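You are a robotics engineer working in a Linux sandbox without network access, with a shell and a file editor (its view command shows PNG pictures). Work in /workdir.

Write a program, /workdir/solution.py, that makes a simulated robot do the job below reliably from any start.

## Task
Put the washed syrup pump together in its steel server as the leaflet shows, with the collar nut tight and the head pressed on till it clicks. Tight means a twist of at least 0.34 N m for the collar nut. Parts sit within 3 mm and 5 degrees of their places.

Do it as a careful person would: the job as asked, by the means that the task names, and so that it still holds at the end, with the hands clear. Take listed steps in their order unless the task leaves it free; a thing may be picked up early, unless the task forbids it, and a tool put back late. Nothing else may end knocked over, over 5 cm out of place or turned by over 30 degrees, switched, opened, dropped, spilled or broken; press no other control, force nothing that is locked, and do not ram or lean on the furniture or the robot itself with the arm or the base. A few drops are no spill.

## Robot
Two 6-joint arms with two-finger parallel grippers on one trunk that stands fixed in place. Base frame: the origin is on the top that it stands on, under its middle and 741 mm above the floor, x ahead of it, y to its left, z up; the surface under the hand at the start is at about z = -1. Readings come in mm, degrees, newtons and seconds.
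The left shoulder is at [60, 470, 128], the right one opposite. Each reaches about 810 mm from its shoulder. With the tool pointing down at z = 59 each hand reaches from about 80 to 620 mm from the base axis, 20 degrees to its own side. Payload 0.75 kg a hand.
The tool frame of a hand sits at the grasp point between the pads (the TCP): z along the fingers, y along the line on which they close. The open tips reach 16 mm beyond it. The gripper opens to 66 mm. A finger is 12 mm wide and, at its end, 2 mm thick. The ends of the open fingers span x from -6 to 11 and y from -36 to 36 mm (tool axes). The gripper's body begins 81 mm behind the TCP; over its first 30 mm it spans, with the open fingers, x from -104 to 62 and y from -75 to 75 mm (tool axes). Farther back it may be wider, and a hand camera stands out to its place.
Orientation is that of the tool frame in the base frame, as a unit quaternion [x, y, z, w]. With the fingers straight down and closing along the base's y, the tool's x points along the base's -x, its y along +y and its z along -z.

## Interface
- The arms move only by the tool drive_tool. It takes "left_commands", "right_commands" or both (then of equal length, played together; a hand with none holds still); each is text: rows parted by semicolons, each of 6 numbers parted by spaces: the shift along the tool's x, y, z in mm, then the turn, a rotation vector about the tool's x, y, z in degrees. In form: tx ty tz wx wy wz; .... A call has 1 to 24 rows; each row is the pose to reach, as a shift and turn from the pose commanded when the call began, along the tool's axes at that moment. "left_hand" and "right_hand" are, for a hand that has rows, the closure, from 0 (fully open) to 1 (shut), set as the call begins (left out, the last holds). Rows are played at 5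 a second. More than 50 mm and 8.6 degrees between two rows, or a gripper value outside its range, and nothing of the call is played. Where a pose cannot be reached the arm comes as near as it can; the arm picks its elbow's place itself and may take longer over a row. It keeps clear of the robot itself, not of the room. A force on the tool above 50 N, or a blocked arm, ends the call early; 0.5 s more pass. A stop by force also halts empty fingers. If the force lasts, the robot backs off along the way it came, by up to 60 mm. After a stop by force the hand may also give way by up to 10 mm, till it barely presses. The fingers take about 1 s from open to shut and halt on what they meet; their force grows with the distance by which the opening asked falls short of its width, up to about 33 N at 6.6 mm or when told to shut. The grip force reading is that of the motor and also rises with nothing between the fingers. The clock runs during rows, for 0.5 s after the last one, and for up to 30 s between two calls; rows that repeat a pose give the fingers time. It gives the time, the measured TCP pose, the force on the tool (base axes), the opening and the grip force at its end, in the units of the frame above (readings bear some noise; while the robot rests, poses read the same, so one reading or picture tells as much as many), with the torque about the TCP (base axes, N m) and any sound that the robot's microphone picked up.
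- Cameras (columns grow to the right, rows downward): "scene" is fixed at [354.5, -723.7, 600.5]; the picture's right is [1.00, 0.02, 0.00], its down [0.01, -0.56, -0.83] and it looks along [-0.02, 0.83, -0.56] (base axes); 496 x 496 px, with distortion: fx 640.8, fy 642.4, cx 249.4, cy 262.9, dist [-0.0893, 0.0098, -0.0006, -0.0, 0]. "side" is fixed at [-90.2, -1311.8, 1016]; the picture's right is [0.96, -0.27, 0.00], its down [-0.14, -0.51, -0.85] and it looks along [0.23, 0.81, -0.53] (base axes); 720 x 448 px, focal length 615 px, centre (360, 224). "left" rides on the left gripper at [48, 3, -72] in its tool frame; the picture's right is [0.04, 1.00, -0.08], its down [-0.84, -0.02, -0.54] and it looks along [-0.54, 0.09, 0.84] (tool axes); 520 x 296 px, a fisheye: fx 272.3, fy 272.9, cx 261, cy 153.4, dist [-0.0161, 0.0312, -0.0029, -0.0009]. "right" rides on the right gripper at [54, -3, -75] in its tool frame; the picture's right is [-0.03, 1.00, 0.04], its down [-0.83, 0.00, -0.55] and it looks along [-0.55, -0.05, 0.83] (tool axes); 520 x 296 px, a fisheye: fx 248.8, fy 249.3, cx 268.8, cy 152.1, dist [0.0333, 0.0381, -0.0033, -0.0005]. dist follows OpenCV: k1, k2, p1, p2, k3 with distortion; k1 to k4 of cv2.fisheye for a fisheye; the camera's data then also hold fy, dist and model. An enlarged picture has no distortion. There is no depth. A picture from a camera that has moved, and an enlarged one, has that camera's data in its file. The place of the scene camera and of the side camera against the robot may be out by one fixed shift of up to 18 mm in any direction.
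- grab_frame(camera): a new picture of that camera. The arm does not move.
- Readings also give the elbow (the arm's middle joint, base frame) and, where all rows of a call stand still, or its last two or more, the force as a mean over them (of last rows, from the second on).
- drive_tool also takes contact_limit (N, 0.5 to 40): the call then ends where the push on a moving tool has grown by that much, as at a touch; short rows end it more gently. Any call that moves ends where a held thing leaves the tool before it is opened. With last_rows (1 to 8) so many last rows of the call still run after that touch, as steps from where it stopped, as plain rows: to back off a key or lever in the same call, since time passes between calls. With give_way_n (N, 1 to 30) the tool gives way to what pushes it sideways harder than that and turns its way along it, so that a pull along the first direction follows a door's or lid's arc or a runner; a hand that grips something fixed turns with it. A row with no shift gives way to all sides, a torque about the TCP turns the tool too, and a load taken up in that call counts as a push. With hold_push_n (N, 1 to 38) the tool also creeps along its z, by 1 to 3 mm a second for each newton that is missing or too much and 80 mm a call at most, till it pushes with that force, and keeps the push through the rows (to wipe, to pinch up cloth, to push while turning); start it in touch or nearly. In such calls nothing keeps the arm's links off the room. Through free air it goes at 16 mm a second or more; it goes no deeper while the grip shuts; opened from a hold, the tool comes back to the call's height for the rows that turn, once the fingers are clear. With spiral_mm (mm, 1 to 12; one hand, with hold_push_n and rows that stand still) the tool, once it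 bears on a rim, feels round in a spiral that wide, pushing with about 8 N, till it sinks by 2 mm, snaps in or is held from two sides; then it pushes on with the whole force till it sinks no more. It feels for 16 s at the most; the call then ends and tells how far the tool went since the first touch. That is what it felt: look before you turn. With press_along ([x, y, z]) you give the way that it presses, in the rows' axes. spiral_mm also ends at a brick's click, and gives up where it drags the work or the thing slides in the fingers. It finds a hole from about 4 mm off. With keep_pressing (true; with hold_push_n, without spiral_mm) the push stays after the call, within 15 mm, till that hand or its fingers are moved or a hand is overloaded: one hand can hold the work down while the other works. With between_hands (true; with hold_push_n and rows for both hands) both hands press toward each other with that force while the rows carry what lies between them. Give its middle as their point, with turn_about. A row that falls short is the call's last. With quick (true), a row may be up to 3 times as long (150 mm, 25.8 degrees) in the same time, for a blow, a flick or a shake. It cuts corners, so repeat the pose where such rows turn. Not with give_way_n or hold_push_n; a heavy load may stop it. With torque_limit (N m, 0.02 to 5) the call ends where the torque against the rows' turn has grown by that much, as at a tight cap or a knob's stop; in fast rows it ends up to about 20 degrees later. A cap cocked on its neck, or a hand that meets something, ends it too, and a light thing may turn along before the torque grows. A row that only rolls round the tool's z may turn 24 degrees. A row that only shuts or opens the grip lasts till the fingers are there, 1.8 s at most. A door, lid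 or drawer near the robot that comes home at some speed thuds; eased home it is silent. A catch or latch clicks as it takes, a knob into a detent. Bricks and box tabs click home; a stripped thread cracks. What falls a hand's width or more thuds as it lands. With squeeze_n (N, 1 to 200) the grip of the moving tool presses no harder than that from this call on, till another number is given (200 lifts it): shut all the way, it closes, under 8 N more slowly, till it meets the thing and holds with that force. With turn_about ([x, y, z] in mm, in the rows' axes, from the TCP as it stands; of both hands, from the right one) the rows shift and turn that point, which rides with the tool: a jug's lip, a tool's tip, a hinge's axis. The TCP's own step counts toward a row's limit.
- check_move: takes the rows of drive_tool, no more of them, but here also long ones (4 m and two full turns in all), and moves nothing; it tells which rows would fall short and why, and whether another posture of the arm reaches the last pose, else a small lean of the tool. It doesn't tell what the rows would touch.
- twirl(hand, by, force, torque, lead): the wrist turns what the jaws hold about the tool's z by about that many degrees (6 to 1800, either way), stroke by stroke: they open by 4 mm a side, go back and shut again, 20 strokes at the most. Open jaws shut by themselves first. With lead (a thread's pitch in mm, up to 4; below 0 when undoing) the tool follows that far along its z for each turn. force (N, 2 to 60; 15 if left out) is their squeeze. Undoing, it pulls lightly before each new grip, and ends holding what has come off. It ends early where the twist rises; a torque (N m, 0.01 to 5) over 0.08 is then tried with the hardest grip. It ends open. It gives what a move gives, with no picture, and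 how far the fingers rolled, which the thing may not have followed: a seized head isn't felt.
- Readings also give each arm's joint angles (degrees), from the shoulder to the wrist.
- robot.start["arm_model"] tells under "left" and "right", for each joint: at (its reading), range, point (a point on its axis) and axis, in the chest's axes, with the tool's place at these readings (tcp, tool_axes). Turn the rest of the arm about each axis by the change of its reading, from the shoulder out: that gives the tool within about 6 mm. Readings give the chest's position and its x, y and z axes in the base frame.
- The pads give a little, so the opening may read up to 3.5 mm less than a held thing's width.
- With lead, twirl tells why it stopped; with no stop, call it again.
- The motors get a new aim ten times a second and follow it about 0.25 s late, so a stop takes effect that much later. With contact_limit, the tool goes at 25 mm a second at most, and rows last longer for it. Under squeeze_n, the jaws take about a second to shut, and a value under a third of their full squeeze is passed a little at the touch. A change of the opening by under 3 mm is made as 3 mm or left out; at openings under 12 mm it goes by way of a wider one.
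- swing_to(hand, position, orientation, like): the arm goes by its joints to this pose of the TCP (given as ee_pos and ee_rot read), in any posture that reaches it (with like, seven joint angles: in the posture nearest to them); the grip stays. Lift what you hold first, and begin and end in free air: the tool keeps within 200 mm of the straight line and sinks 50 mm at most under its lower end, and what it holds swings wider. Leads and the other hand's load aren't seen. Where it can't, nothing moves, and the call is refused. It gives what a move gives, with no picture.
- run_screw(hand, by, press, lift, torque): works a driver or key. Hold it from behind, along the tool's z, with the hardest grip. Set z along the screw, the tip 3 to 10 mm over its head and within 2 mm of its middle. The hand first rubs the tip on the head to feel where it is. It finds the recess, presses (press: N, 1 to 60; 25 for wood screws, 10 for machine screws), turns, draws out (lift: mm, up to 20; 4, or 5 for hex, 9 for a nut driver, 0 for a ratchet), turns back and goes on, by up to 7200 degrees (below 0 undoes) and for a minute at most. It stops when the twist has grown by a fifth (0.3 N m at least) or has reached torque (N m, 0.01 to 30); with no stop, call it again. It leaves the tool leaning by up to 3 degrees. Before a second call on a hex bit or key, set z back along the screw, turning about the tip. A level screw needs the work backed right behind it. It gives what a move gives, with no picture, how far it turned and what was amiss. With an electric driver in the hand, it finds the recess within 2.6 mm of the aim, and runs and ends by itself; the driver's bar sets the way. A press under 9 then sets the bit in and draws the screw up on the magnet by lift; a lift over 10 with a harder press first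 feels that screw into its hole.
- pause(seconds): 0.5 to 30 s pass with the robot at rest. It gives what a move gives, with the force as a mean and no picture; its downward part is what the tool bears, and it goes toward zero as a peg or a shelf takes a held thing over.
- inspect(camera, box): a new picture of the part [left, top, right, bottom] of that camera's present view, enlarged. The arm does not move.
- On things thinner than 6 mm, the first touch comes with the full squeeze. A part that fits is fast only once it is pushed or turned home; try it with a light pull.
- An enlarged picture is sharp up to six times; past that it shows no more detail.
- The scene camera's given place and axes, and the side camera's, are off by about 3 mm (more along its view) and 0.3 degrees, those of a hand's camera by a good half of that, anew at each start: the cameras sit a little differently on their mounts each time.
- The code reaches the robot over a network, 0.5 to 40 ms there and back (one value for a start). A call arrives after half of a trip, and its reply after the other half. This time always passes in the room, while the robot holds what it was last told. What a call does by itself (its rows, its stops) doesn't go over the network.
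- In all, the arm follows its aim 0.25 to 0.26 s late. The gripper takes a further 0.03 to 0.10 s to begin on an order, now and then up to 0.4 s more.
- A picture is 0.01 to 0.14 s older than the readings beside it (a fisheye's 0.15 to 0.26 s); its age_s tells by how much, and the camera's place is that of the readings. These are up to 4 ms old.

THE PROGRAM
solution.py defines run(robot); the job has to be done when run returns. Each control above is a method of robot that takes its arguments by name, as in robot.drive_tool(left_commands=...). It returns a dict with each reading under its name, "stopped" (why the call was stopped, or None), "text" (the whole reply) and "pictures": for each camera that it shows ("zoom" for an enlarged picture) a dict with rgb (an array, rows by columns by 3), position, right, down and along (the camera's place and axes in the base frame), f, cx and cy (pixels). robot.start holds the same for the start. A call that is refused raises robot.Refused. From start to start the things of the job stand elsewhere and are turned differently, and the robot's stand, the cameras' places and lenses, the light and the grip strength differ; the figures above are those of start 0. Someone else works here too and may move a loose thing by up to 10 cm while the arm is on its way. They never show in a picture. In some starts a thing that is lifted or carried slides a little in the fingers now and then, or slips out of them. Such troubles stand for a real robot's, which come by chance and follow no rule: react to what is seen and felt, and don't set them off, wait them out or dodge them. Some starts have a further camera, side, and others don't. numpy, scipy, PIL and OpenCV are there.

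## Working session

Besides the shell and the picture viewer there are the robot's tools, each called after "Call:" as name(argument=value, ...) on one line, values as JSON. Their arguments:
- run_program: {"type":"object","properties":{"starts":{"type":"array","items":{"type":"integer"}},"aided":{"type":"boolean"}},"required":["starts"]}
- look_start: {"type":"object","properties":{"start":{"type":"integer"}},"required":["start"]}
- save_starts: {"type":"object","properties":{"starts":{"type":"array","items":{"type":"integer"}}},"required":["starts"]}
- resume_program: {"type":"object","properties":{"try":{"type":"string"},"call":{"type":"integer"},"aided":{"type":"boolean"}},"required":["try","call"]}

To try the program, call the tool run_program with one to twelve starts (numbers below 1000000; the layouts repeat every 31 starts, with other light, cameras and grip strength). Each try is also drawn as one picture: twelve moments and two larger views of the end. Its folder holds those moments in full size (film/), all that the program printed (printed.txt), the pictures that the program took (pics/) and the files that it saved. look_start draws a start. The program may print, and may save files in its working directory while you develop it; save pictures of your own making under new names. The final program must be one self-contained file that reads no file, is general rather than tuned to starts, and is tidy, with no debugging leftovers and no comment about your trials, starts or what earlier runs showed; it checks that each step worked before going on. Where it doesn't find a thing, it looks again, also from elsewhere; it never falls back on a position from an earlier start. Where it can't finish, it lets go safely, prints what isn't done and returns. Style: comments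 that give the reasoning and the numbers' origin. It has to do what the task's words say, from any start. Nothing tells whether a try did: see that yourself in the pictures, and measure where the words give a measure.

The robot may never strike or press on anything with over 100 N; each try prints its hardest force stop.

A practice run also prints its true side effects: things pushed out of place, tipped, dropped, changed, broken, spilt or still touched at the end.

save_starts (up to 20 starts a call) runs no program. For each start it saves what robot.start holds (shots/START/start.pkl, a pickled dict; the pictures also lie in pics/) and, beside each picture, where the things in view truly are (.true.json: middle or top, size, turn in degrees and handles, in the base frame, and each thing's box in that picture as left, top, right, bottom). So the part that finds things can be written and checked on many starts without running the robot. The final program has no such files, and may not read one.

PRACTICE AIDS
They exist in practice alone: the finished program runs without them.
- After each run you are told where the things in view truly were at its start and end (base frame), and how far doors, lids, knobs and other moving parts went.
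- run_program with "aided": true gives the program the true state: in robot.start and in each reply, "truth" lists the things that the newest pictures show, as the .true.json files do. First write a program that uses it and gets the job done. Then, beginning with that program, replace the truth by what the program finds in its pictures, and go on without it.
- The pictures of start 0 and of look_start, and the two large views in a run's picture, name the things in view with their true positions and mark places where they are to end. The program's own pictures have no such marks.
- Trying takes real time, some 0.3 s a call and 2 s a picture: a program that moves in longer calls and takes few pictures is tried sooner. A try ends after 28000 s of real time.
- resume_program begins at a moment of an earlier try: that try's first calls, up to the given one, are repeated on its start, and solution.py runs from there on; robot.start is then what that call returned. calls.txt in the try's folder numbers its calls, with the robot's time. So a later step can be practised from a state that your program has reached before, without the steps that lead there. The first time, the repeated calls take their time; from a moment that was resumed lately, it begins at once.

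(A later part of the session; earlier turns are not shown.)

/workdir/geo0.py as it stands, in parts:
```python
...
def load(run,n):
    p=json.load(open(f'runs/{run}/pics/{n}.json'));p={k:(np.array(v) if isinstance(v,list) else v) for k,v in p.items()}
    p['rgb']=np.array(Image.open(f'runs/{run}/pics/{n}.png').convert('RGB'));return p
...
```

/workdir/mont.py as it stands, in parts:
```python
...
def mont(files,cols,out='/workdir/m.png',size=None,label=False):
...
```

```bash
cd /workdir && cat src/p2_shapes.py src/p3_filter.py
```

```text
# ---------------------------------------------------------------------------------------------
# Shapes. Sizes were measured in enlarged pictures; the whole pump shares one scale factor,
# which the filter finds anew. A part's origin is the middle of its foot, z its axis.
# ---------------------------------------------------------------------------------------------

class Shape:
    """What a part looks like and what room it takes.

    rings (radius, z), squares (half width, z) and lines (polylines) are its sharp edges.
    rods (start, end, radius) are round walls, whose outline depends on the eye.
    tubes (inner radius, outer radius, bottom, top) and boxes (the same in half widths) are solid.
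    """

    SPACING = 2.5   # between edge samples
    SKIN = 0.3      # solids shrink by this, so that they do not hide their own edges

    def __init__(self, rings=(), squares=(), lines=(), rods=(), tubes=(), boxes=(), period=0):
        self.rods = [(np.array(a, float), np.array(b, float), r) for a, b, r in rods]
        self.tubes, self.boxes = tubes, boxes
        self.period = period   # the turn about z that leaves its looks unchanged; 0: any
        self.height = max(solid[3] for solid in (*tubes, *boxes))
        self.radius = max([t[1] for t in tubes] + [b[1] * 2 ** 0.5 for b in boxes])
        self.curves = []
        for radius, z in rings:
            points = circle(radius, z, max(28, int(2 * np.pi * radius / self.SPACING)))
            self.curves.append((points, unit(np.cross(UP, points))))
        sides = [[rot_z(a) @ (w, -w, z), rot_z(a) @ (w, w, z)]
                 for w, z in squares for a in range(0, 360, 90)]
        for line in (*sides, *lines):
            pieces = [self.along(a, b) for a, b in itertools.pairwise(np.array(line, float))]
            self.curves.append(tuple(np.vstack(column) for column in zip(*pieces)))
        self.skin = self.outer_points()

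    def along(self, start, end):
        count = int(np.clip(norm(end - start) / self.SPACING, 1, 22))
        points = start + (np.arange(count)[:, None] + 0.5) / count * (end - start)
        return points, np.tile(unit(end - start), (count, 1))

    def outer_points(self):
        points = [circle(r, z, 16) for _, r, low, high in self.tubes
                  for z in np.linspace(low, high, int((high - low) / 12) + 2)]
        for _, w, low, high in self.boxes:
            for z, angle in itertools.product((low, high), range(0, 360, 90)):
                points.append(np.linspace((w, -w, z), (w, w, z), 9) @ rot_z(angle).T)
        points += [np.linspace(a, b, 6) + (0, 0, dz) for a, b, r in self.slanted_rods() for dz in (-r, r)]
        return np.vstack(points)

    def slanted_rods(self):
        return [rod for rod in self.rods if norm((rod[1] - rod[0])[:2]) > 0]

    def outlines(self, eye):
        for start, end, radius in self.rods:
            axis = unit(end - start)
            toward = eye - start - axis * (axis @ (eye - start))
            cosine = radius / max(norm(toward), 1e-6)
            if cosine < 0.9:
                for side in (1, -1):
                    out = cosine * unit(toward) + side * np.sqrt(1 - cosine ** 2) * np.cross(axis, unit(toward))
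                    yield self.along(start + radius * out, end + radius * out)

    def edges(self, eye):
        """Points, tangents and curve numbers of the edges that an eye (in its frame) can see."""
        curves = [*self.curves, *self.outlines(eye)]
        points, tangents = (np.vstack(column) for column in zip(*curves))
        numbers = np.concatenate([np.full(len(c[0]), k) for k, c in enumerate(curves)])
        seen = ~self.hides(eye, points, self.SKIN)
        return points[seen], tangents[seen], numbers[seen]

    def hides(self, eye, points, shrink):
        """Whether the line from each point to the eye passes through the solids."""
        ray = eye - points
        ray[abs(ray) < 1e-6] = 1e-6
        hidden = np.zeros(len(points), bool)
        for square, solids in ((False, self.tubes), (True, self.boxes)):
            for inner, outer, low, high in solids:
                ends = (np.array([[low + shrink], [high - shrink]]) - points[:, 2]) / ray[:, 2]
                enter, leave = np.clip(ends.min(0), 0, 1), np.clip(ends.max(0), 0, 1)
                farthest = np.maximum(*(norm((points + t[:, None] * ray)[:, :2], np.inf if square else 2, 1)
                                        for t in (enter, leave)))
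                if square:
                    walls = ((outer - shrink) * np.array([[[-1]], [[1]]]) - points[:, :2]) / ray[:, :2]
                    crosses = np.maximum(enter, walls.min(0).max(1)) < np.minimum(leave, walls.max(0).min(1))
                else:
                    nearest = np.clip(-(points * ray)[:, :2].sum(1) / (ray[:, :2] ** 2).sum(1), enter, leave)
                    crosses = norm((points + nearest[:, None] * ray)[:, :2], axis=1) < outer - shrink
                hidden |= (enter < leave) & crosses & (farthest > inner + shrink)
        return hidden

    def distance(self, points):
        """Distance from points to the part, with its bores taken as filled."""
        gaps = []
        for order, solids in ((2, self.tubes), (np.inf, self.boxes)):
            radial = norm(points[:, :2], order, 1)
            for _, outer, low, high in solids:
                side, end = radial - outer, np.maximum(low - points[:, 2], points[:, 2] - high)
                gaps.append(np.where((side > 0) & (end > 0), np.hypot(side, end), np.maximum(side, end)))
        for start, end, radius in self.slanted_rods():
            share = np.clip((points - start) @ (end - start) / norm(end - start) ** 2, 0, 1)
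            gaps.append(norm(points - start - share[:, None] * (end - start), axis=1) - radius)
        return np.min(gaps, axis=0)


class Ball(Shape):
    """A mirror ball. Its rim reflects the table and is faint; the horizon in it is plain to see."""

    def __init__(self, radius):
        super().__init__(tubes=[(0, radius, 0, 2 * radius)])

    def edges(self, eye):
        middle = self.radius * UP
        view = unit(eye - middle)
        across = unit(np.cross(view, (0.31, 0.95, 0.02)))
        ring = circle(1, 0, 32)
        sine = self.radius / norm(eye - middle)
        rim = sine * view + np.sqrt(1 - sine ** 2) * (ring[:, :1] * across + ring[:, 1:2] * np.cross(view, across))
        horizon = unit(view + ring)
        tangents = [unit(np.roll(n, -1, 0) - np.roll(n, 1, 0)) for n in (rim, horizon)]
        return middle + self.radius * np.vstack([rim, horizon]), np.vstack(tangents), np.repeat([0, 1], 32)


class Coil(Shape):
    """A right-handed spring. Its edges are the two sides of its wire."""

    def __init__(self, radius, wire, height, turns):
        super().__init__(tubes=[(radius - wire, radius + wire, 0, height)], period=360)
        share = np.linspace(0, 1, int(22 * turns))
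        angle = 2 * np.pi * turns * share
        self.wire = wire
        self.path = np.c_[radius * np.cos(angle), radius * np.sin(angle), wire + (height - 2 * wire) * share]

    def edges(self, eye):
        tangents = unit(np.gradient(self.path, axis=0))
        side = self.wire * unit(np.cross(tangents, eye - self.path))
        quarters = np.arange(2 * len(side)) * 4 // (2 * len(side))
        return np.vstack([self.path + side, self.path - side]), np.vstack([tangents] * 2), quarters

    def hides(self, eye, points, shrink):
        return super().hides(eye, points, shrink)


def wall(radius, low, high):
    return (0, 0, low), (0, 0, high), radius


SHAPES = {
    "server": Shape(
        squares=[(60.7, 98.0), (48.5, 98.0), (47.0, 96.5)],
        lines=[[(x, y, 20), (x, y, 98)] for x in (-60.7, 60.7) for y in (-60.7, 60.7)],
        boxes=[(47.0, 60.7, 0, 96.5), (48.5, 60.7, 90, 98.0)], period=90),
    "lid": Shape(
        squares=[(57.6, 7.6)], rings=[(20.9, 29.7), (19.3, 29.7), (17.9, 28.2), (21.5, 7.6)],
        rods=[wall(21.6, 8, 28)], tubes=[(17.9, 21.5, 0, 28.2), (19.3, 20.9, 20, 29.7)],
        boxes=[(15, 57.6, 5.6, 7.6), (15, 46.3, 0, 7)], period=90),
    "cylinder": Shape(
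        rings=[(21.5, 99.6), (15.1, 99.6), (13.6, 98.1), (21.5, 91.2), (17.6, 0.3)],
        rods=[wall(17.6, 1, 90), wall(21.5, 91.2, 99.6)],
        tubes=[(13.6, 17.6, 0, 95), (13.6, 21.5, 91.2, 98.1), (15.1, 21.5, 95, 99.6)]),
    "ball": Ball(6.35),
    "spring": Coil(11.2, 0.85, 43.0, 7.0),
    "plunger": Shape(
        rings=[(8.3, 101.7), (6.9, 101.7), (13.3, 11.5), (13.3, 0.5), (13.3, 4.8), (13.3, 7.4)],
        rods=[wall(8.8, 13, 100.5), wall(13.3, 1, 11.5)],
        tubes=[(6.9, 8.8, 10, 101.0), (6.9, 8.3, 90, 101.7), (0, 13.3, 0, 12)]),
    "nut": Shape(
        rings=[(27.3, 22.3), (9.5, 22.3), (27.3, 0)], rods=[wall(27.4, 0, 22.3)],
        tubes=[(9.5, 27.3, 0, 22.3)]),
    "ring": Shape(
        rings=[(14.5, 13.6), (10.3, 13.6), (9.2, 12.6), (14.6, 0.2)], rods=[wall(14.6, 0, 13.6)],
        tubes=[(9.2, 14.6, 0, 12.6), (10.3, 14.5, 9, 13.6)]),
    # The spout points along the head's x.
    "head": Shape(
        rings=[(18.6, 29.3), (22.5, 25.3), (22.5, 17.4), (15.7, 0)],
        rods=[wall(22.5, 17.4, 25.3), wall(15.7, 0, 14), ((23, 0, 19.5), (56, 0, 19.5), 4.6),
              ((61, 0, 16), (66, 0, 7), 4.4)],
        tubes=[(0, 15.7, 0, 18), (0, 22.5, 17.4, 25.3), (0, 18.6, 20, 29.3)], period=360),
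}

# The gripper in tool axes, measured in pictures from the side. A finger is a wedge; each row
# is one cut through it: z, x from and to, and y from and to beyond half the opening.
FINGER = np.array([(16.5, -2.0, 8.5, 0.0, 2.0), (-31, -17.0, 21.0, 5.5, 21.0),
                   (-47, -24.0, 30.0, 8.0, 26.0), (-70, -24.0, 30.0, 8.0, 27.0)])
PAD_X = 3.0        # the middle of the fingertips
TIP_Z = FINGER[0, 0]
FULL_OPENING = 66.0
# Rail, hand camera, the bracket opposite to it and the wrist, by their opposite corners.
GRIPPER_BLOCKS = [((-18, -74, -96), (22, 74, -70)), ((20, -13, -95), (67, 13, -66)),
                  ((-112, -26, -142), (-30, 26, -96)), ((-36, -30, -200), (22, 30, -96))]


def finger_corners(opening, side):
    """Corners of each cut through one finger, in order round the cut."""
    return np.array([[(x, side * (opening / 2 + y), z) for x, y in ((x0, y0), (x1, y0), (x1, y1), (x0, y1))]
                     for z, x0, x1, y0, y1 in FINGER])


def fingers_hide(eye, points, opening, margin=0.8):
    """Whether the line from each point to the eye (in tool axes) passes through a finger."""
    hidden = np.zeros(len(points), bool)
    for side in (1, -1):
        for low, high in itertools.pairwise(finger_corners(opening, side)):
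            planes = ConvexHull(np.vstack([low, high]), qhull_options="QJ").equations
            outside = points @ planes[:, :3].T + planes[:, 3] - margin
            rate = (eye - points) @ planes[:, :3].T
            crossing = -outside / np.where(abs(rate) < 1e-9, 1e-9, rate)
            enter = np.where(rate < 0, crossing, 0).max(axis=1)
            leave = np.where(rate >= 0, crossing, 1).min(axis=1)
            hidden |= np.maximum(enter, 0) < np.minimum(leave, 1)
    return hidden


def finger_edges(opening):
    """The edges of the fingertips that the hand's own camera sees, like Shape.edges."""
    curves = []
    for side in (1, -1):
        tip, knee = finger_corners(opening, side)[:2]
        for a, b in [(tip[k], tip[k] + 0.6 * (knee[k] - tip[k])) for k in range(3)] + [(tip[0], tip[1])]:
            curves.append((np.linspace(a, b, 18)[1:-1], np.tile(unit(b - a), (16, 1))))
    return *(np.vstack(column) for column in zip(*curves)), np.repeat(np.arange(len(curves)), 16)


# ---------------------------------------------------------------------------------------------
# The filter: where everything is, and how wrong the arms and cameras read
# ---------------------------------------------------------------------------------------------

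PARTS = ("server", "lid", "cylinder", "inlet ball", "spring", "plunger", "nut", "ring",
         "outlet ball", "head")   # in the leaflet's order


def shape_of(name):
    return SHAPES[name.split()[-1]]


class Fit:
    """How well a part's outline lay on a picture: the share of its samples that met an edge."""

    def __init__(self, share=0.0, samples=0, surprise=0.0, state=None, spread=None):
        self.share, self.samples, self.surprise = share, samples, surprise
        self.state, self.spread = state, spread

    def __bool__(self):
        # Among the leaflet's print a wrong outline still meets edges with a third of its samples.
        return bool(self.samples >= 20 and self.share >= 0.45 and self.surprise < 5)


class Scene:
    """An extended Kalman filter over small corrections to all poses."""

    # Standard deviations. Those of the cameras and arms follow the task's description.
    ARM_DOUBT = {"joints": [0.8, 1, 1, 3, 3, 3], "sag": [0.8] * 3, "base": [7] * 3 + [0.4] * 3,
                 "tip": [2.5] * 3, "local": [0.7] * 3 + [0.15] * 3, "mount": [1.3] * 3 + [0.2] * 3}
    LOCAL_RANGE = 150.0   # travel after which the unexplained rest of an arm's error is new

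    def __init__(self, start):
        doubts = {"scale": [0.025], "table": [6.0], "scene": [9] * 3 + [0.3] * 3, "side": [9] * 3 + [0.3] * 3}
        doubts.update({(hand, key): doubt for hand in HANDS for key, doubt in self.ARM_DOUBT.items()})
        doubts.update({name: [0] * 6 for name in PARTS})
        ends = np.cumsum([len(doubt) for doubt in doubts.values()])
        self.slot = {key: np.arange(end - len(doubt), end) for (key, doubt), end in zip(doubts.items(), ends)}
        self.state = np.zeros(ends[-1])
        self.state[self.slot["scale"]], self.state[self.slot["table"]] = 0.985, -4.0
        self.spread = np.diag(np.concatenate(list(doubts.values())) ** 2.0)
        self.parent, self.nominal = {}, {}   # a part rests on "table", on a part, or is in a hand
        self.q = {hand: joints_for(hand, read_pose(start, hand)) for hand in HANDS}
        self.opening = {hand: start[hand + "_opening"] for hand in HANDS}
        self.mount = {hand: inverse(read_pose(start, hand)) @ Picture(hand, start["pictures"][hand]).given
                      for hand in HANDS}
        self.random = np.random.default_rng(0)

    # ----- poses -----

    def value(self, key, state=None):
        return (self.state if state is None else state)[self.slot[key]]

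    @property
    def scale(self):
        return self.value("scale")[0]

    @property
    def table(self):
        return self.value("table")[0]

    def tool(self, hand, q=None, state=None):
        """Where the tool truly is when the motors read q."""
        q = self.q[hand] if q is None else q
        joints, sag, base, tip, local = (self.value((hand, key), state)
                                         for key in ("joints", "sag", "base", "tip", "local"))
        true = q + joints
        levers = np.sin(np.radians([q[1] + UPPER_ARM_SKEW, q[1] + q[2], q[1] + q[2] + q[4]]))
        true[[1, 2, 4]] += sag * levers
        foot = frame(position=SHOULDER[hand])
        return nudged(nudged(foot, base) @ inverse(foot) @ forward(hand, true) @ frame(position=tip), local)

    def joints_at(self, hand, pose):
        """The motor readings at which the tool is truly at the pose."""
        read = pose
        for _ in range(3):
            q = joints_for(hand, read)
            read = forward(hand, q) @ inverse(self.tool(hand, q)) @ pose
        return joints_for(hand, read)

    def eye(self, picture, state=None):
        if picture.camera in HANDS:
            mount = nudged(self.mount[picture.camera], self.value((picture.camera, "mount"), state))
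            return self.tool(picture.camera, state=state) @ mount
        return nudged(picture.given, self.value(picture.camera, state))

    def relative(self, name, state=None):
        """A part's pose on its parent."""
        return nudged(self.nominal[name], self.value(name, state))

    def pose(self, name, state=None):
        if name in HANDS:
            return self.tool(name, state=state)
        pose, parent = self.relative(name, state), self.parent[name]
        if parent == "table":
            return shifted(pose, self.value("table", state) * UP)
        if parent not in HANDS:
            pose[:3, 3] *= self.value("scale", state)
        return self.pose(parent, state) @ pose

    def points(self, name, points):
        return apply(self.pose(name), self.scale * np.asarray(points, float))

    def held_by(self, hand):
        return next((name for name, parent in self.parent.items() if parent == hand), None)

    # ----- changes -----

    def put(self, name, parent, pose, doubt, pivot=(0, 0, 0)):
        """Place a part anew. Its doubts are shifts and turns about the pivot, in the parent's axes."""
        slot = self.slot[name]
        self.parent[name], self.nominal[name] = parent, pose
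        self.state[slot] = self.spread[slot, :] = self.spread[:, slot] = 0
        self.loosen(name, doubt, pivot)

    def loosen(self, name, doubt, pivot=(0, 0, 0)):
        modes = np.eye(6)
        lever = self.relative(name)[:3, :3] @ -np.asarray(pivot, float)
        modes[:3, 3:] = np.radians(np.cross(np.eye(3), lever).T)
        modes = modes * doubt
        if not shape_of(name).period:   # a round part's turn about its axis cannot be seen
            axis = self.relative(name)[:3, 2]
            modes[3:] -= np.outer(axis, axis @ modes[3:])
        self.spread[np.ix_(self.slot[name], self.slot[name])] += modes @ modes.T

    def forget(self, name):
        self.parent.pop(name, None)

    def moved(self, hand, q):
        """Take a new reading. The farther the arm went, the less its local error is known."""
        step = step_between(forward(hand, self.q[hand]), forward(hand, q))
        kept = np.exp(-(norm(step[:3]) + 2 * norm(step[3:]) + 0.3) / self.LOCAL_RANGE)
        slot = self.slot[hand, "local"]
        self.state[slot] *= kept
        self.spread[slot, :] *= kept
        self.spread[:, slot] *= kept
        self.spread[slot, slot] += (1 - kept ** 2) * np.square(self.ARM_DOUBT["local"])
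        self.q[hand] = q

    # ----- pictures -----

    def in_camera(self, picture, name, state):
        """Pose in the camera's frame and scale of a part, or of a hand's fingers."""
        scale = 1.0 if name in HANDS else self.value("scale", state)[0]
        return inverse(self.eye(picture, state)) @ self.pose(name, state), scale

    def sensitivity(self, picture, name):
        """How that pose (6 rows) and scale (1 row) change with the state."""
        owners, link = {"scale", "table", picture.camera}, name
        while link is not None:
            owners.add(link)
            link = self.parent.get(link)
        pose, scale = self.in_camera(picture, name, self.state)
        rows = np.zeros((7, len(self.state)))
        for key, slot in self.slot.items():
            if (key[0] if isinstance(key, tuple) else key) in owners:
                for index in slot:
                    state = self.state.copy()
                    state[index] += 1e-3
                    other, other_scale = self.in_camera(picture, name, state)
                    rows[:, index] = np.r_[step_between(pose, other), other_scale / scale - 1] / 1e-3
        return rows

    def hidden(self, picture, points, but=(), state=None):
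        """Whether other parts or the camera's own fingers stand before points in the base frame."""
        eye = self.eye(picture, state)[:3, 3]
        hidden = np.zeros(len(points), bool)
        for other in self.parent:
            if other not in but:
                back = inverse(self.pose(other, state))
                hidden |= shape_of(other).hides(apply(back, eye) / self.scale,
                                                apply(back, points) / self.scale, Shape.SKIN)
        if picture.camera in HANDS and picture.camera not in but:
            back = inverse(self.tool(picture.camera, state=state))
            hidden |= fingers_hide(apply(back, eye), apply(back, points), self.opening[picture.camera])
        return hidden

    def samples(self, picture, name, state):
        """The visible edge samples in the camera's frame: origin, points, normals, curve numbers."""
        pose, scale = self.in_camera(picture, name, state)
        if name in HANDS:
            points, tangents, curves = finger_edges(self.opening[name])
        else:
            points, tangents, curves = shape_of(name).edges(inverse(pose)[:3, 3] / scale)
        points = apply(pose, scale * points)
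        seen = picture.holds(picture.project(points))
        seen[seen] = ~self.hidden(picture, apply(self.eye(picture, state), points[seen]), (name,), state)
        points = points[seen]
        return pose[:3, 3], points, picture.normals(points, tangents[seen] @ pose[:3, :3].T), curves[seen]

    def coarse_step(self, picture, origin, points, normals, doubt):
        """The best of many poses drawn from the doubt, narrowed down round by round."""
        pick = self.random.permutation(len(points))[:130]
        points, normals = points[pick], normals[pick]
        values, vectors = np.linalg.eigh(doubt)
        root = vectors * np.sqrt(np.maximum(values, 0))
        # Order the modes by how far they move the outline, in pixels.
        _, reach, modes = np.linalg.svd(pixel_rates(picture, origin, points).reshape(-1, 7) @ root,
                                        full_matrices=False)
        reach, root = reach / np.sqrt(len(points)), root @ modes.T
        if reach[0] < 0.8:
            return np.zeros(7)
        tolerance = max(2.0, reach[0] / 6)
        draws = 1.4 * self.random.standard_normal((int(np.clip(150 * reach[0], 600, 5000)), 7))
        for _ in range(int(np.log(tolerance / 1.5) / np.log(1.5)) + 3):
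            steps = draws @ root.T
            turns = Rotation.from_rotvec(steps[:, 3:6], degrees=True).as_matrix() * (1 + steps[:, 6, None, None])
            pixels = picture.project((points - origin) @ turns.transpose(0, 2, 1) + origin + steps[:, None, :3])
            score = (np.exp(-0.5 * (picture.edge_distance(pixels, normals) / tolerance) ** 2).mean(axis=1)
                     - 0.004 * (draws ** 2).sum(axis=1))
            best = draws[np.argsort(-score)[:60]]
            jitter = np.minimum(0.5, 0.8 * tolerance / (reach + 1e-9))
            draws = np.vstack([best, best.repeat(20, axis=0) + jitter * self.random.standard_normal((1200, 7))])
            tolerance = max(1.3, tolerance / 1.5)
        return root @ best[0]

    def fit(self, picture, name):
        """Lay a part's outline on the picture, without changing the filter yet."""
        origin, points, normals, _ = self.samples(picture, name, self.state)
        if len(points) < 20:
            return Fit()
        rows = self.sensitivity(picture, name)
        cross = self.spread @ rows.T
        doubt = rows @ cross
        units = np.array([1, 1, 1, 1, 1, 1, 0.01])
        weight = np.linalg.inv(doubt + np.diag(1e-6 * units ** 2))
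        state = self.state + cross @ weight @ self.coarse_step(picture, origin, points, normals, doubt)
        for reach in (4.0, 3.0, 2.5, 2.0, 2.0):
            origin, points, normals, curves = self.samples(picture, name, state)
            if len(points) < 20:
                return Fit()
            offsets, found = picture.nearest_edge(picture.project(points), normals, reach)
            rates = np.einsum("ni,nik->nk", normals, pixel_rates(picture, origin, points))
            # A curve errs as a whole (0.4 px of blur, 0.12 mm of shape), so however many samples
            # it has, it counts as six at most.
            noise = np.hypot(0.4, 0.12 * picture.data["f"] / points[:, 2])
            weights = found * np.minimum(1, 6 / np.bincount(curves)[curves]) / noise ** 2
            weights = weights / (1 + (2.5 * offsets / reach) ** 2)
            information = rates.T @ (weights[:, None] * rates)
            gain = cross @ np.linalg.inv(np.eye(7) + information @ doubt)
            state = self.state + gain @ (rates.T @ (weights * offsets) + information @ rows @ (state - self.state))
        step = rows @ (state - self.state)
        spread = self.spread - gain @ information @ cross.T
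        return Fit(np.mean(found & (abs(offsets) < 1.3)), len(points), np.sqrt(step @ weight @ step),
                   state, (spread + spread.T) / 2)

    def see(self, picture, name):
        """Fit a part and, if its outline is there, learn from it."""
        fit = self.fit(picture, name)
        if fit:
            self.state, self.spread = fit.state, fit.spread
        return fit


def pixel_rates(picture, origin, points):
    """Pixel motion of points per mm of shift, degree of turn and unit of growth about the origin."""
    arms = points - origin
    motions = [*np.eye(3), *(np.radians(np.cross(axis, arms)) for axis in np.eye(3)), arms]
    pixels = picture.project(points)
    return np.stack([(picture.project(points + 1e-3 * motion) - pixels) / 1e-3 for motion in motions], -1)
```

```bash
cd /workdir && cat lib0.py dv.py t6.py build.py mont.py
```

```text
import numpy as np, cv2, pickle
from scipy.spatial.transform import Rotation as Ro
def rx(a): a=np.radians(a);c,s=np.cos(a),np.sin(a);return np.array([[1,0,0],[0,c,-s],[0,s,c]])
def ry(a): a=np.radians(a);c,s=np.cos(a),np.sin(a);return np.array([[c,0,s],[0,1,0],[-s,0,c]])
def rz(a): a=np.radians(a);c,s=np.cos(a),np.sin(a);return np.array([[c,-s,0],[s,c,0],[0,0,1]])
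def mk(R,p): T=np.eye(4);T[:3,:3]=R;T[:3,3]=p;return T
def rv(R): return np.degrees(Ro.from_matrix(R).as_rotvec())
def ex(v): return Ro.from_rotvec(np.radians(v)).as_matrix()
def pose(r,h): return mk(Ro.from_quat(r[h+'_ee_rot']).as_matrix(),r[h+'_ee_pos'])
SH={'left':np.array([60,470,128.]),'right':np.array([60,-470,128.])}
def qof(r,h):
    q=np.array(r[h+'_joint angles'])[[0,1,3,4,5,6]].astype(float)
    if h=='left': q=q*[-1,1,1,-1,1,-1]
    return q
def fk(h,q):
    R=rz(q[0])@ry(q[1]); e=SH[h]+R@[60,0,300]
    R=R@ry(q[2]); w=e+R@[0,0,300]
    R=R@rz(q[3])@ry(q[4])@rz(q[5])
    return mk(R,w+R@[0,0,199.8])
def down(yaw,lean=0,az=0):
    return rz(az)@ry(-lean)@rz(yaw-az)@ry(180)
def camT(p): return mk(np.array([p['right'],p['down'],p['along']]).T,p['position'])
def projc(p,X):
    X=np.asarray(X,float); x,y,z=X[...,0],X[...,1],X[...,2]
    if p.get('model')=='fisheye':
        r=np.hypot(x,y)+1e-9;t=np.arctan2(r,z);k=p['dist'];t2=t*t
        s=t*(1+t2*(k[0]+t2*(k[1]+t2*(k[2]+t2*k[3]))))/r; a,b=x*s,y*s
    else:
        a,b=x/z,y/z
        if 'dist' in p:
            k1,k2,p1,p2,k3=p['dist'];r2=a*a+b*b;g=1+r2*(k1+r2*(k2+r2*k3))
            a,b=a*g+2*p1*a*b+p2*(r2+2*a*a),b*g+p1*(r2+2*b*b)+2*p2*a*b
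    return np.stack([p['f']*a+p['cx'],p.get('fy',p['f'])*b+p['cy']],-1)
def proj(p,P,T=None):
    T=camT(p) if T is None else T
    return projc(p,(np.asarray(P,float)-T[:3,3])@T[:3,:3])
class Dev:
    def __init__(s,robot):
        s.rb=robot;s.r=robot.start;s.log=[('start',robot.start)];s.C={h:pose(s.r,h) for h in SH}
    def call(s,name,tag=None,**kw):
        r=getattr(s.rb,name)(**kw)
        if 'left_ee_pos' in r: s.r=r
        s.log.append((tag or name,r,kw,{h:s.C[h].copy() for h in SH},{k:v for k,v in s.r.items() if k not in('pictures','text','truth','arm_model')}))
        return r
    def swing(s,h,T,**kw):
        s.C[h]=T.copy()
        return s.call('swing_to',hand=h,position=[float(x) for x in T[:3,3]],orientation=[float(x) for x in Ro.from_matrix(T[:3,:3]).as_quat()],**kw)
    def go(s,h,T,step=30,hold=1,tag=None,**kw):
        D=np.linalg.inv(s.C[h])@T; w=rv(D[:3,:3]);t=D[:3,3]
        n=int(max(1,np.ceil(np.linalg.norm(t)/step),np.ceil(np.linalg.norm(w)/7)))
        if n+hold>24:
            s.go(h,s.C[h]@mk(ex(w/2),t/2),step,0,**kw); return s.go(h,T,step,hold,tag,**kw)
        rows=[np.r_[t,w]*min(1,i/n) for i in range(1,n+1+hold)]
        s.C[h]=T.copy()
        return s.call('drive_tool',tag,**{h+'_commands':';'.join(' '.join(f'{x:.3f}' for x in r) for r in rows)},**kw)
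    def pic(s,c,tag=None): return s.call('grab_frame',tag,camera=c)['pictures'][c]
    def zoom(s,c,box,tag=None): return s.call('inspect',tag,camera=c,box=[int(b) for b in box])['pictures']['zoom']
    def save(s): pickle.dump(s.log,open('log.pkl','wb'))
LIM=np.array([[-175,175],[-104,70],[2,178],[-175,175],[-105,126],[-175,175]])
def ik(h,T,near=None):
    w=T[:3,3]-199.8*T[:3,2]-SH[h]
    q0=np.degrees(np.arctan2(w[1],w[0]));r=np.hypot(w[0],w[1]);d=np.linalg.norm(w);a=np.hypot(60,300)
    c=(d*d-a*a-9e4)/(600*a)
    if abs(c)>1: return None
    el=np.arccos(c);off=np.degrees(np.arctan2(60,300))
    q1=np.degrees(np.arctan2(r,w[2])-np.arctan2(300*np.sin(el),a+300*c))-off;q2=np.degrees(el)+off
    M=(rz(q0)@ry(q1+q2)).T@T[:3,:3]
    q4=np.degrees(np.arccos(np.clip(M[2,2],-1,1)));q3=np.degrees(np.arctan2(M[1,2],M[0,2]));q5=np.degrees(np.arctan2(M[2,1],-M[2,0]))
    return np.array([q0,q1,q2,q3,q4,q5])
from core import *
import pickle,json,time
from mont import mont
np.set_printoptions(precision=2,suppress=True,linewidth=200)
NAME={'syrup server':'server','server lid':'lid','pump cylinder':'cylinder','pump spring':'spring','pump plunger':'plunger','collar nut':'nut','portion ring':'ring','pump head':'head'}
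def true_parts(things):
    out={};s=[t['size'][0]/93.3 if 0 else t['size'][1]/93.3 for t in things if t['name']=='pump head'];s=s[0] if s else 1
    balls=['inlet ball','outlet ball']
    for t in things:
        n=NAME.get(t['name']) or (balls.pop(0) if t['name']=='valve ball' and balls else None)
        if not n: continue
        c=np.array(t['centre'],float);yaw=t['yaw']
        if n=='head': c=c+rot_z(yaw)@[0,24*s,0];yaw-=90
        out[n]=(c[0],c[1],yaw,t['foot_top_z'][0],t['tilt'])
    return out
def start_truth(st):
    th={}
    for c in('scene','side','left','right'):
        try:
            for t in json.load(open(f'/workdir/shots/{st}/pics/000_{c}.true.json'))['things']: th[(t['name'],tuple(t['centre']))]=t
        except FileNotFoundError: pass
    return list(th.values())
def draw(sc,pic,names,k=1,im=None):
    im=cv2.resize(pic.rgb,None,fx=k,fy=k,interpolation=cv2.INTER_CUBIC) if im is None else im
    for n in names:
        o,P,N,c=sc.samples(pic,n,sc.state)
        if not len(P): continue
        u=pic.project(P);d,f=pic.nearest_edge(u,N,2.0)
        for a,ok in zip(u,f&(abs(d)<1.3)):
            cv2.circle(im,tuple(int(v) for v in np.round(((a+0.5)*k-0.5)*8)),7,(0,255,0) if ok else (255,0,255),-1,cv2.LINE_AA,3)
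    return im
from dv import *
def replay(run,st=0,sc=None,show=None,verbose=True):
    L=pickle.load(open(f'runs/{run}/log.pkl','rb'))
    if sc is None:
        sc=Scene(L[0][1])
        for n,(x,y,yaw,z,t) in true_parts(start_truth(st)).items():
            if n!='spring': sc.put(n,'table',frame(rot_z(yaw),(x,y,0)),[.4,.4,0,0,0,.5])
    out=[]
    for e in L[1:]:
        if e[0] not in('inspect','grab_frame','pleft','pright','fing','fingz') and ':' not in e[0]: continue
        cam=e[2]['camera']
        if cam not in HANDS: continue
        pic=Picture(cam,e[1]['pictures'].get('zoom') or e[1]['pictures'][cam])
        sc.moved(cam,joints_for(cam,pic.given@inverse(sc.mount[cam])));sc.opening[cam]=e[4][cam+'_opening']
        names=[n for n in sc.parent if norm(sc.pose(n)[:3,3]-pic.given[:3,3])<450]
        names.sort(key=lambda n:-len(sc.samples(pic,n,sc.state)[1]))
        t=time.time();r=[(n,sc.see(pic,n)) for n in names]
        if verbose: print(e[0][:12],round(time.time()-t,1),' '.join(f"{n[:4]}:{f.share:.2f}/{f.surprise:.1f}" for n,f in r if f.samples),'s',round(sc.scale,4),round(sc.table,1))
        out.append((e[0],pic,sc.state.copy(),dict(sc.q),dict(sc.opening),[n for n,f in r if f],draw(sc,pic,names+[cam])))
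    return sc,out
if __name__=='__main__':
    sc,out=replay('008_start0')
    mont([o[-1] for o in out if o[0].startswith('obj')],5,size=400)
    print(sc.state[14:74])
import glob,sys
def core(): return ''.join(open(f).read() for f in sorted(glob.glob('/workdir/src/p*.py')))
open('/workdir/core.py','w').write(core())
if len(sys.argv)>1:
    tail='' if sys.argv[1]=='final' else '\n\n'+open('/workdir/devtail.py').read()+'\n'+open(sys.argv[1]).read()
    open('/workdir/solution.py','w').write(core()+tail)
import sys
from PIL import Image, ImageDraw
def mont(files,cols,out='/workdir/m.png',size=None,label=False):
    ims=[Image.open(f).convert('RGB') if isinstance(f,str) else Image.fromarray(f) for f in files]
    if size: ims=[m.resize((size,int(m.height*size/m.width)),Image.LANCZOS) for m in ims]
    w=max(m.width for m in ims);h=max(m.height for m in ims)
    W=Image.new('RGB',(w*cols,h*((len(ims)+cols-1)//cols)))
    d=ImageDraw.Draw(W)
    for i,m in enumerate(ims):
        W.paste(m,((i%cols)*w,(i//cols)*h))
        if label: d.text(((i%cols)*w+3,(i//cols)*h+3),label[i] if isinstance(label,list) else files[i][-40:],fill=(255,255,0))
    W.save(out)
if __name__=='__main__':
    mont(sys.argv[3:],int(sys.argv[1]),size=int(sys.argv[2]) or None,label=True)
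```

View /workdir/start0/pics/000_scene.png

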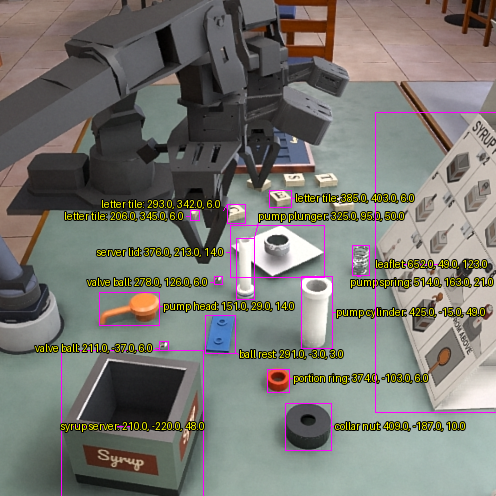

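View /workdir/m.png

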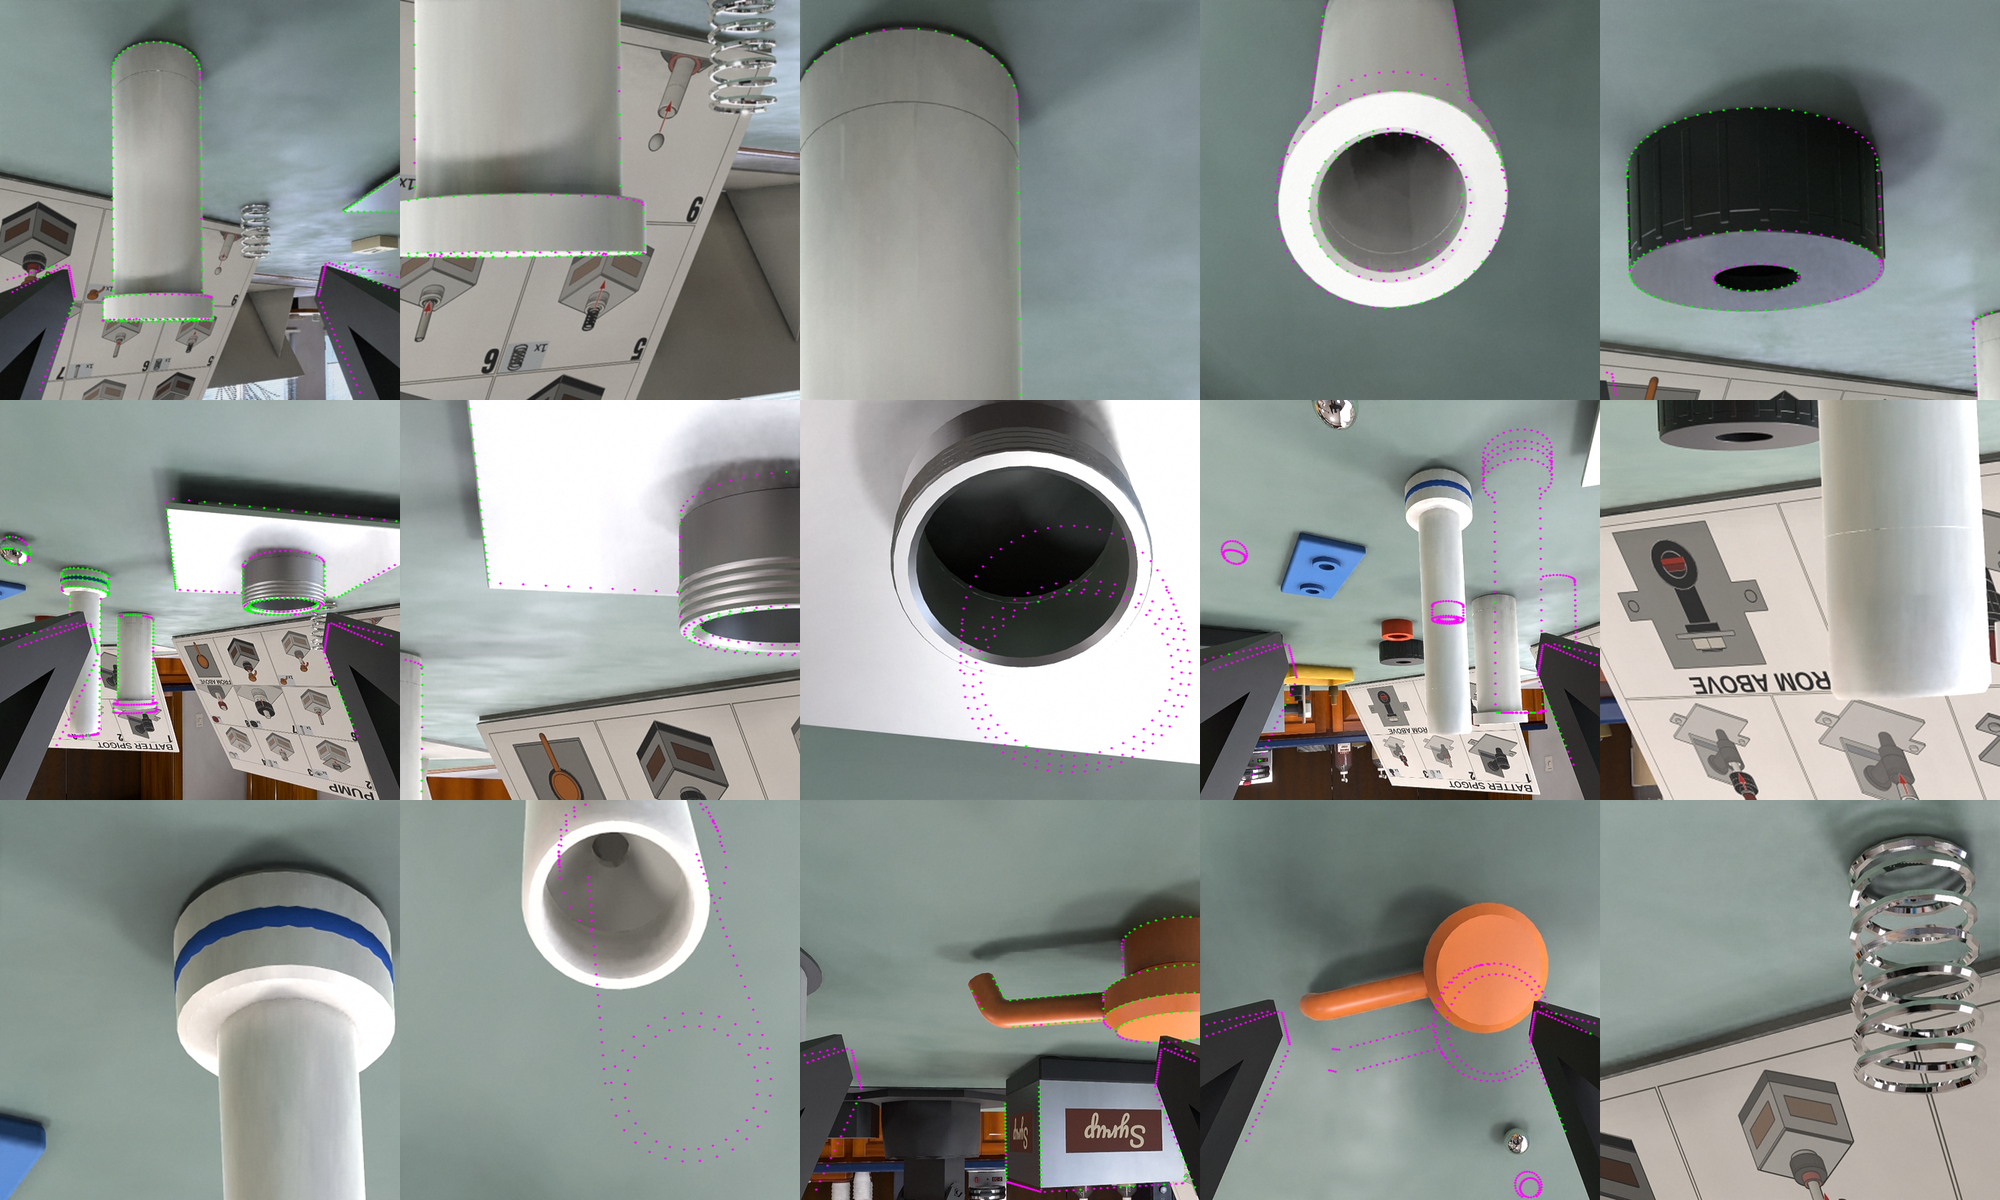

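```bash
cd /workdir && cat solution.py && python3 - <<'E'
import pickle
for run in ('007_start0','008_start0'):
    L=pickle.load(open(f'runs/{run}/log.pkl','rb'))
    print(run,[ (i,e[0]) for i,e in enumerate(L) if e[0] not in ('drive_tool','swing_to')])
E
cat start0/pics/000_scene.true.json 2>/dev/null | head -c 600; ls start0/pics shots/0/pics
```

```text
import sys; sys.path.insert(0,'/workdir')
from lib0 import *
def run(robot):
    d=Dev(robot)
    d.swing('right',mk(down(0),[250,-350,300]))
    tr=robot.start['truth']
    def zs(P,half,tag,c,p):
        u=proj(p,P);H,W=p['rgb'].shape[:2]
        d.zoom(c,[max(0,u[0]-half),max(0,u[1]-half),min(W,u[0]+half),min(H,u[1]+half)],tag)
    def view(h,name,daz,lean,dist,zc,zs_,off=(0,0,0)):
        t=[t for t in tr if t['name']==name][0];c=np.array(t['centre'])+off;c[2]=zc
        az=np.degrees(np.arctan2(*(c-SH[h])[1::-1]))+daz
        R=down(az,lean,az)
        look=R@np.array([-0.42,0,0.907]);cam=c-look*dist
        T=mk(R,cam-R@[50,0,-73]+[0,0,9])
        if ik(h,T) is None: print('no',name);return
        U=T.copy();U[2,3]=220
        V=d.C[h].copy();V[2,3]=220
        d.go(h,V,step=45,hold=0)
        d.go(h,U,step=45,hold=0);d.go(h,T,hold=3)
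        p=d.pic(h,'raw:'+name)
        for z,half in zs_:
            P=np.r_[c[:2],z];zs(P,half*p['f']/np.linalg.norm(P-p['position'])+14,'obj:'+name,h,p)
    h='right'
    view(h,'pump cylinder',-10,55,150,70,[(50,60),(90,24),(8,22)])
    view(h,'pump cylinder',0,5,135,100,[(95,26)])
    view(h,'collar nut',10,50,150,12,[(12,32)])
    view(h,'syrup server',0,45,190,50,[(50,85)]) if 0 else 0
    d.go(h,mk(down(0),[330,-250,260]));d.swing(h,mk(down(0),[200,-600,330]))
    h='left';d.swing(h,mk(down(0),[280,300,220]))
    view(h,'server lid',0,55,190,18,[(15,80),(15,26)])
    view(h,'server lid',0,10,135,28,[(25,26)])
    view(h,'pump plunger',-10,55,150,60,[(50,60),(95,14),(8,16)])
    view(h,'pump plunger',0,0,135,101,[(100,12)])
    view(h,'pump head',0,52,160,14,[(14,52)],off=(0,0,0))
    view(h,'pump head',0,-15,140,20,[(20,56)],off=(0,0,0))
    view(h,'pump spring',5,45,150,22,[(22,28)])
    d.save()
007_start0 [(0, 'start'), (4, 'grip'), (5, 'grip'), (8, 'grip'), (9, 'grip'), (12, 'grip'), (13, 'grip'), (17, 'fing'), (18, 'fingz'), (20, 'fing'), (21, 'fingz'), (23, 'fing'), (24, 'fingz'), (26, 'fing'), (27, 'fingz'), (29, 'fing'), (30, 'fingz'), (35, 'raw:collar nut'), (36, 'obj:collar nut'), (40, 'raw:collar nut'), (41, 'obj:collar nut'), (45, 'raw:portion ring'), (46, 'obj:portion ring'), (50, 'raw:portion ring'), (51, 'obj:portion ring'), (55, 'raw:pump cylinder'), (56, 'obj:pump cylinder'), (60, 'raw:valve ball'), (61, 'obj:valve ball'), (65, 'raw:syrup server'), (66, 'obj:syrup server'), (70, 'raw:syrup server'), (71, 'obj:syrup server'), (78, 'raw:server lid'), (79, 'obj:server lid'), (83, 'raw:server lid'), (84, 'obj:server lid'), (88, 'raw:pump plunger'), (89, 'obj:pump plunger'), (93, 'raw:pump plunger'), (94, 'obj:pump plunger'), (98, 'raw:pump spring'),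 (99, 'obj:pump spring'), (103, 'raw:pump spring'), (104, 'obj:pump spring'), (108, 'raw:pump head'), (109, 'obj:pump head'), (113, 'raw:pump head'), (114, 'obj:pump head'), (118, 'raw:ball rest'), (119, 'obj:ball rest')]
008_start0 [(0, 'start'), (5, 'raw:pump cylinder'), (6, 'obj:pump cylinder'), (7, 'obj:pump cylinder'), (8, 'obj:pump cylinder'), (12, 'raw:pump cylinder'), (13, 'obj:pump cylinder'), (17, 'raw:collar nut'), (18, 'obj:collar nut'), (25, 'raw:server lid'), (26, 'obj:server lid'), (27, 'obj:server lid'), (31, 'raw:server lid'), (32, 'obj:server lid'), (36, 'raw:pump plunger'), (37, 'obj:pump plunger'), (38, 'obj:pump plunger'), (39, 'obj:pump plunger'), (43, 'raw:pump plunger'), (44, 'obj:pump plunger'), (48, 'raw:pump head'), (49, 'obj:pump head'), (53, 'raw:pump head'), (54, 'obj:pump head'), (58, 'raw:pump spring'), (59, 'obj:pump spring')]
shots/0/pics:
000_left.json
000_left.png
000_left.true.json
000_right.json
000_right.png
000_right.true.json
000_scene.json
000_scene.png
000_scene.true.json
000_side.json
000_side.png
000_side.true.json

start0/pics:
000_left.json
000_left.png
000_right.json
000_right.png
000_scene.json
000_scene.png
000_side.json
000_side.png
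```

```bash
cd /workdir && python3 - <<'E'
import pickle
from mont import mont
A=pickle.load(open('runs/007_start0/log.pkl','rb'));B=pickle.load(open('runs/008_start0/log.pkl','rb'))
z=lambda e:e[1]['pictures']['zoom']['rgb']
mont([z(A[i]) for i in (36,41,46,51,66,71,79,84,99,104,109,114)],4,size=480)
E
```

```text
(no output)
```

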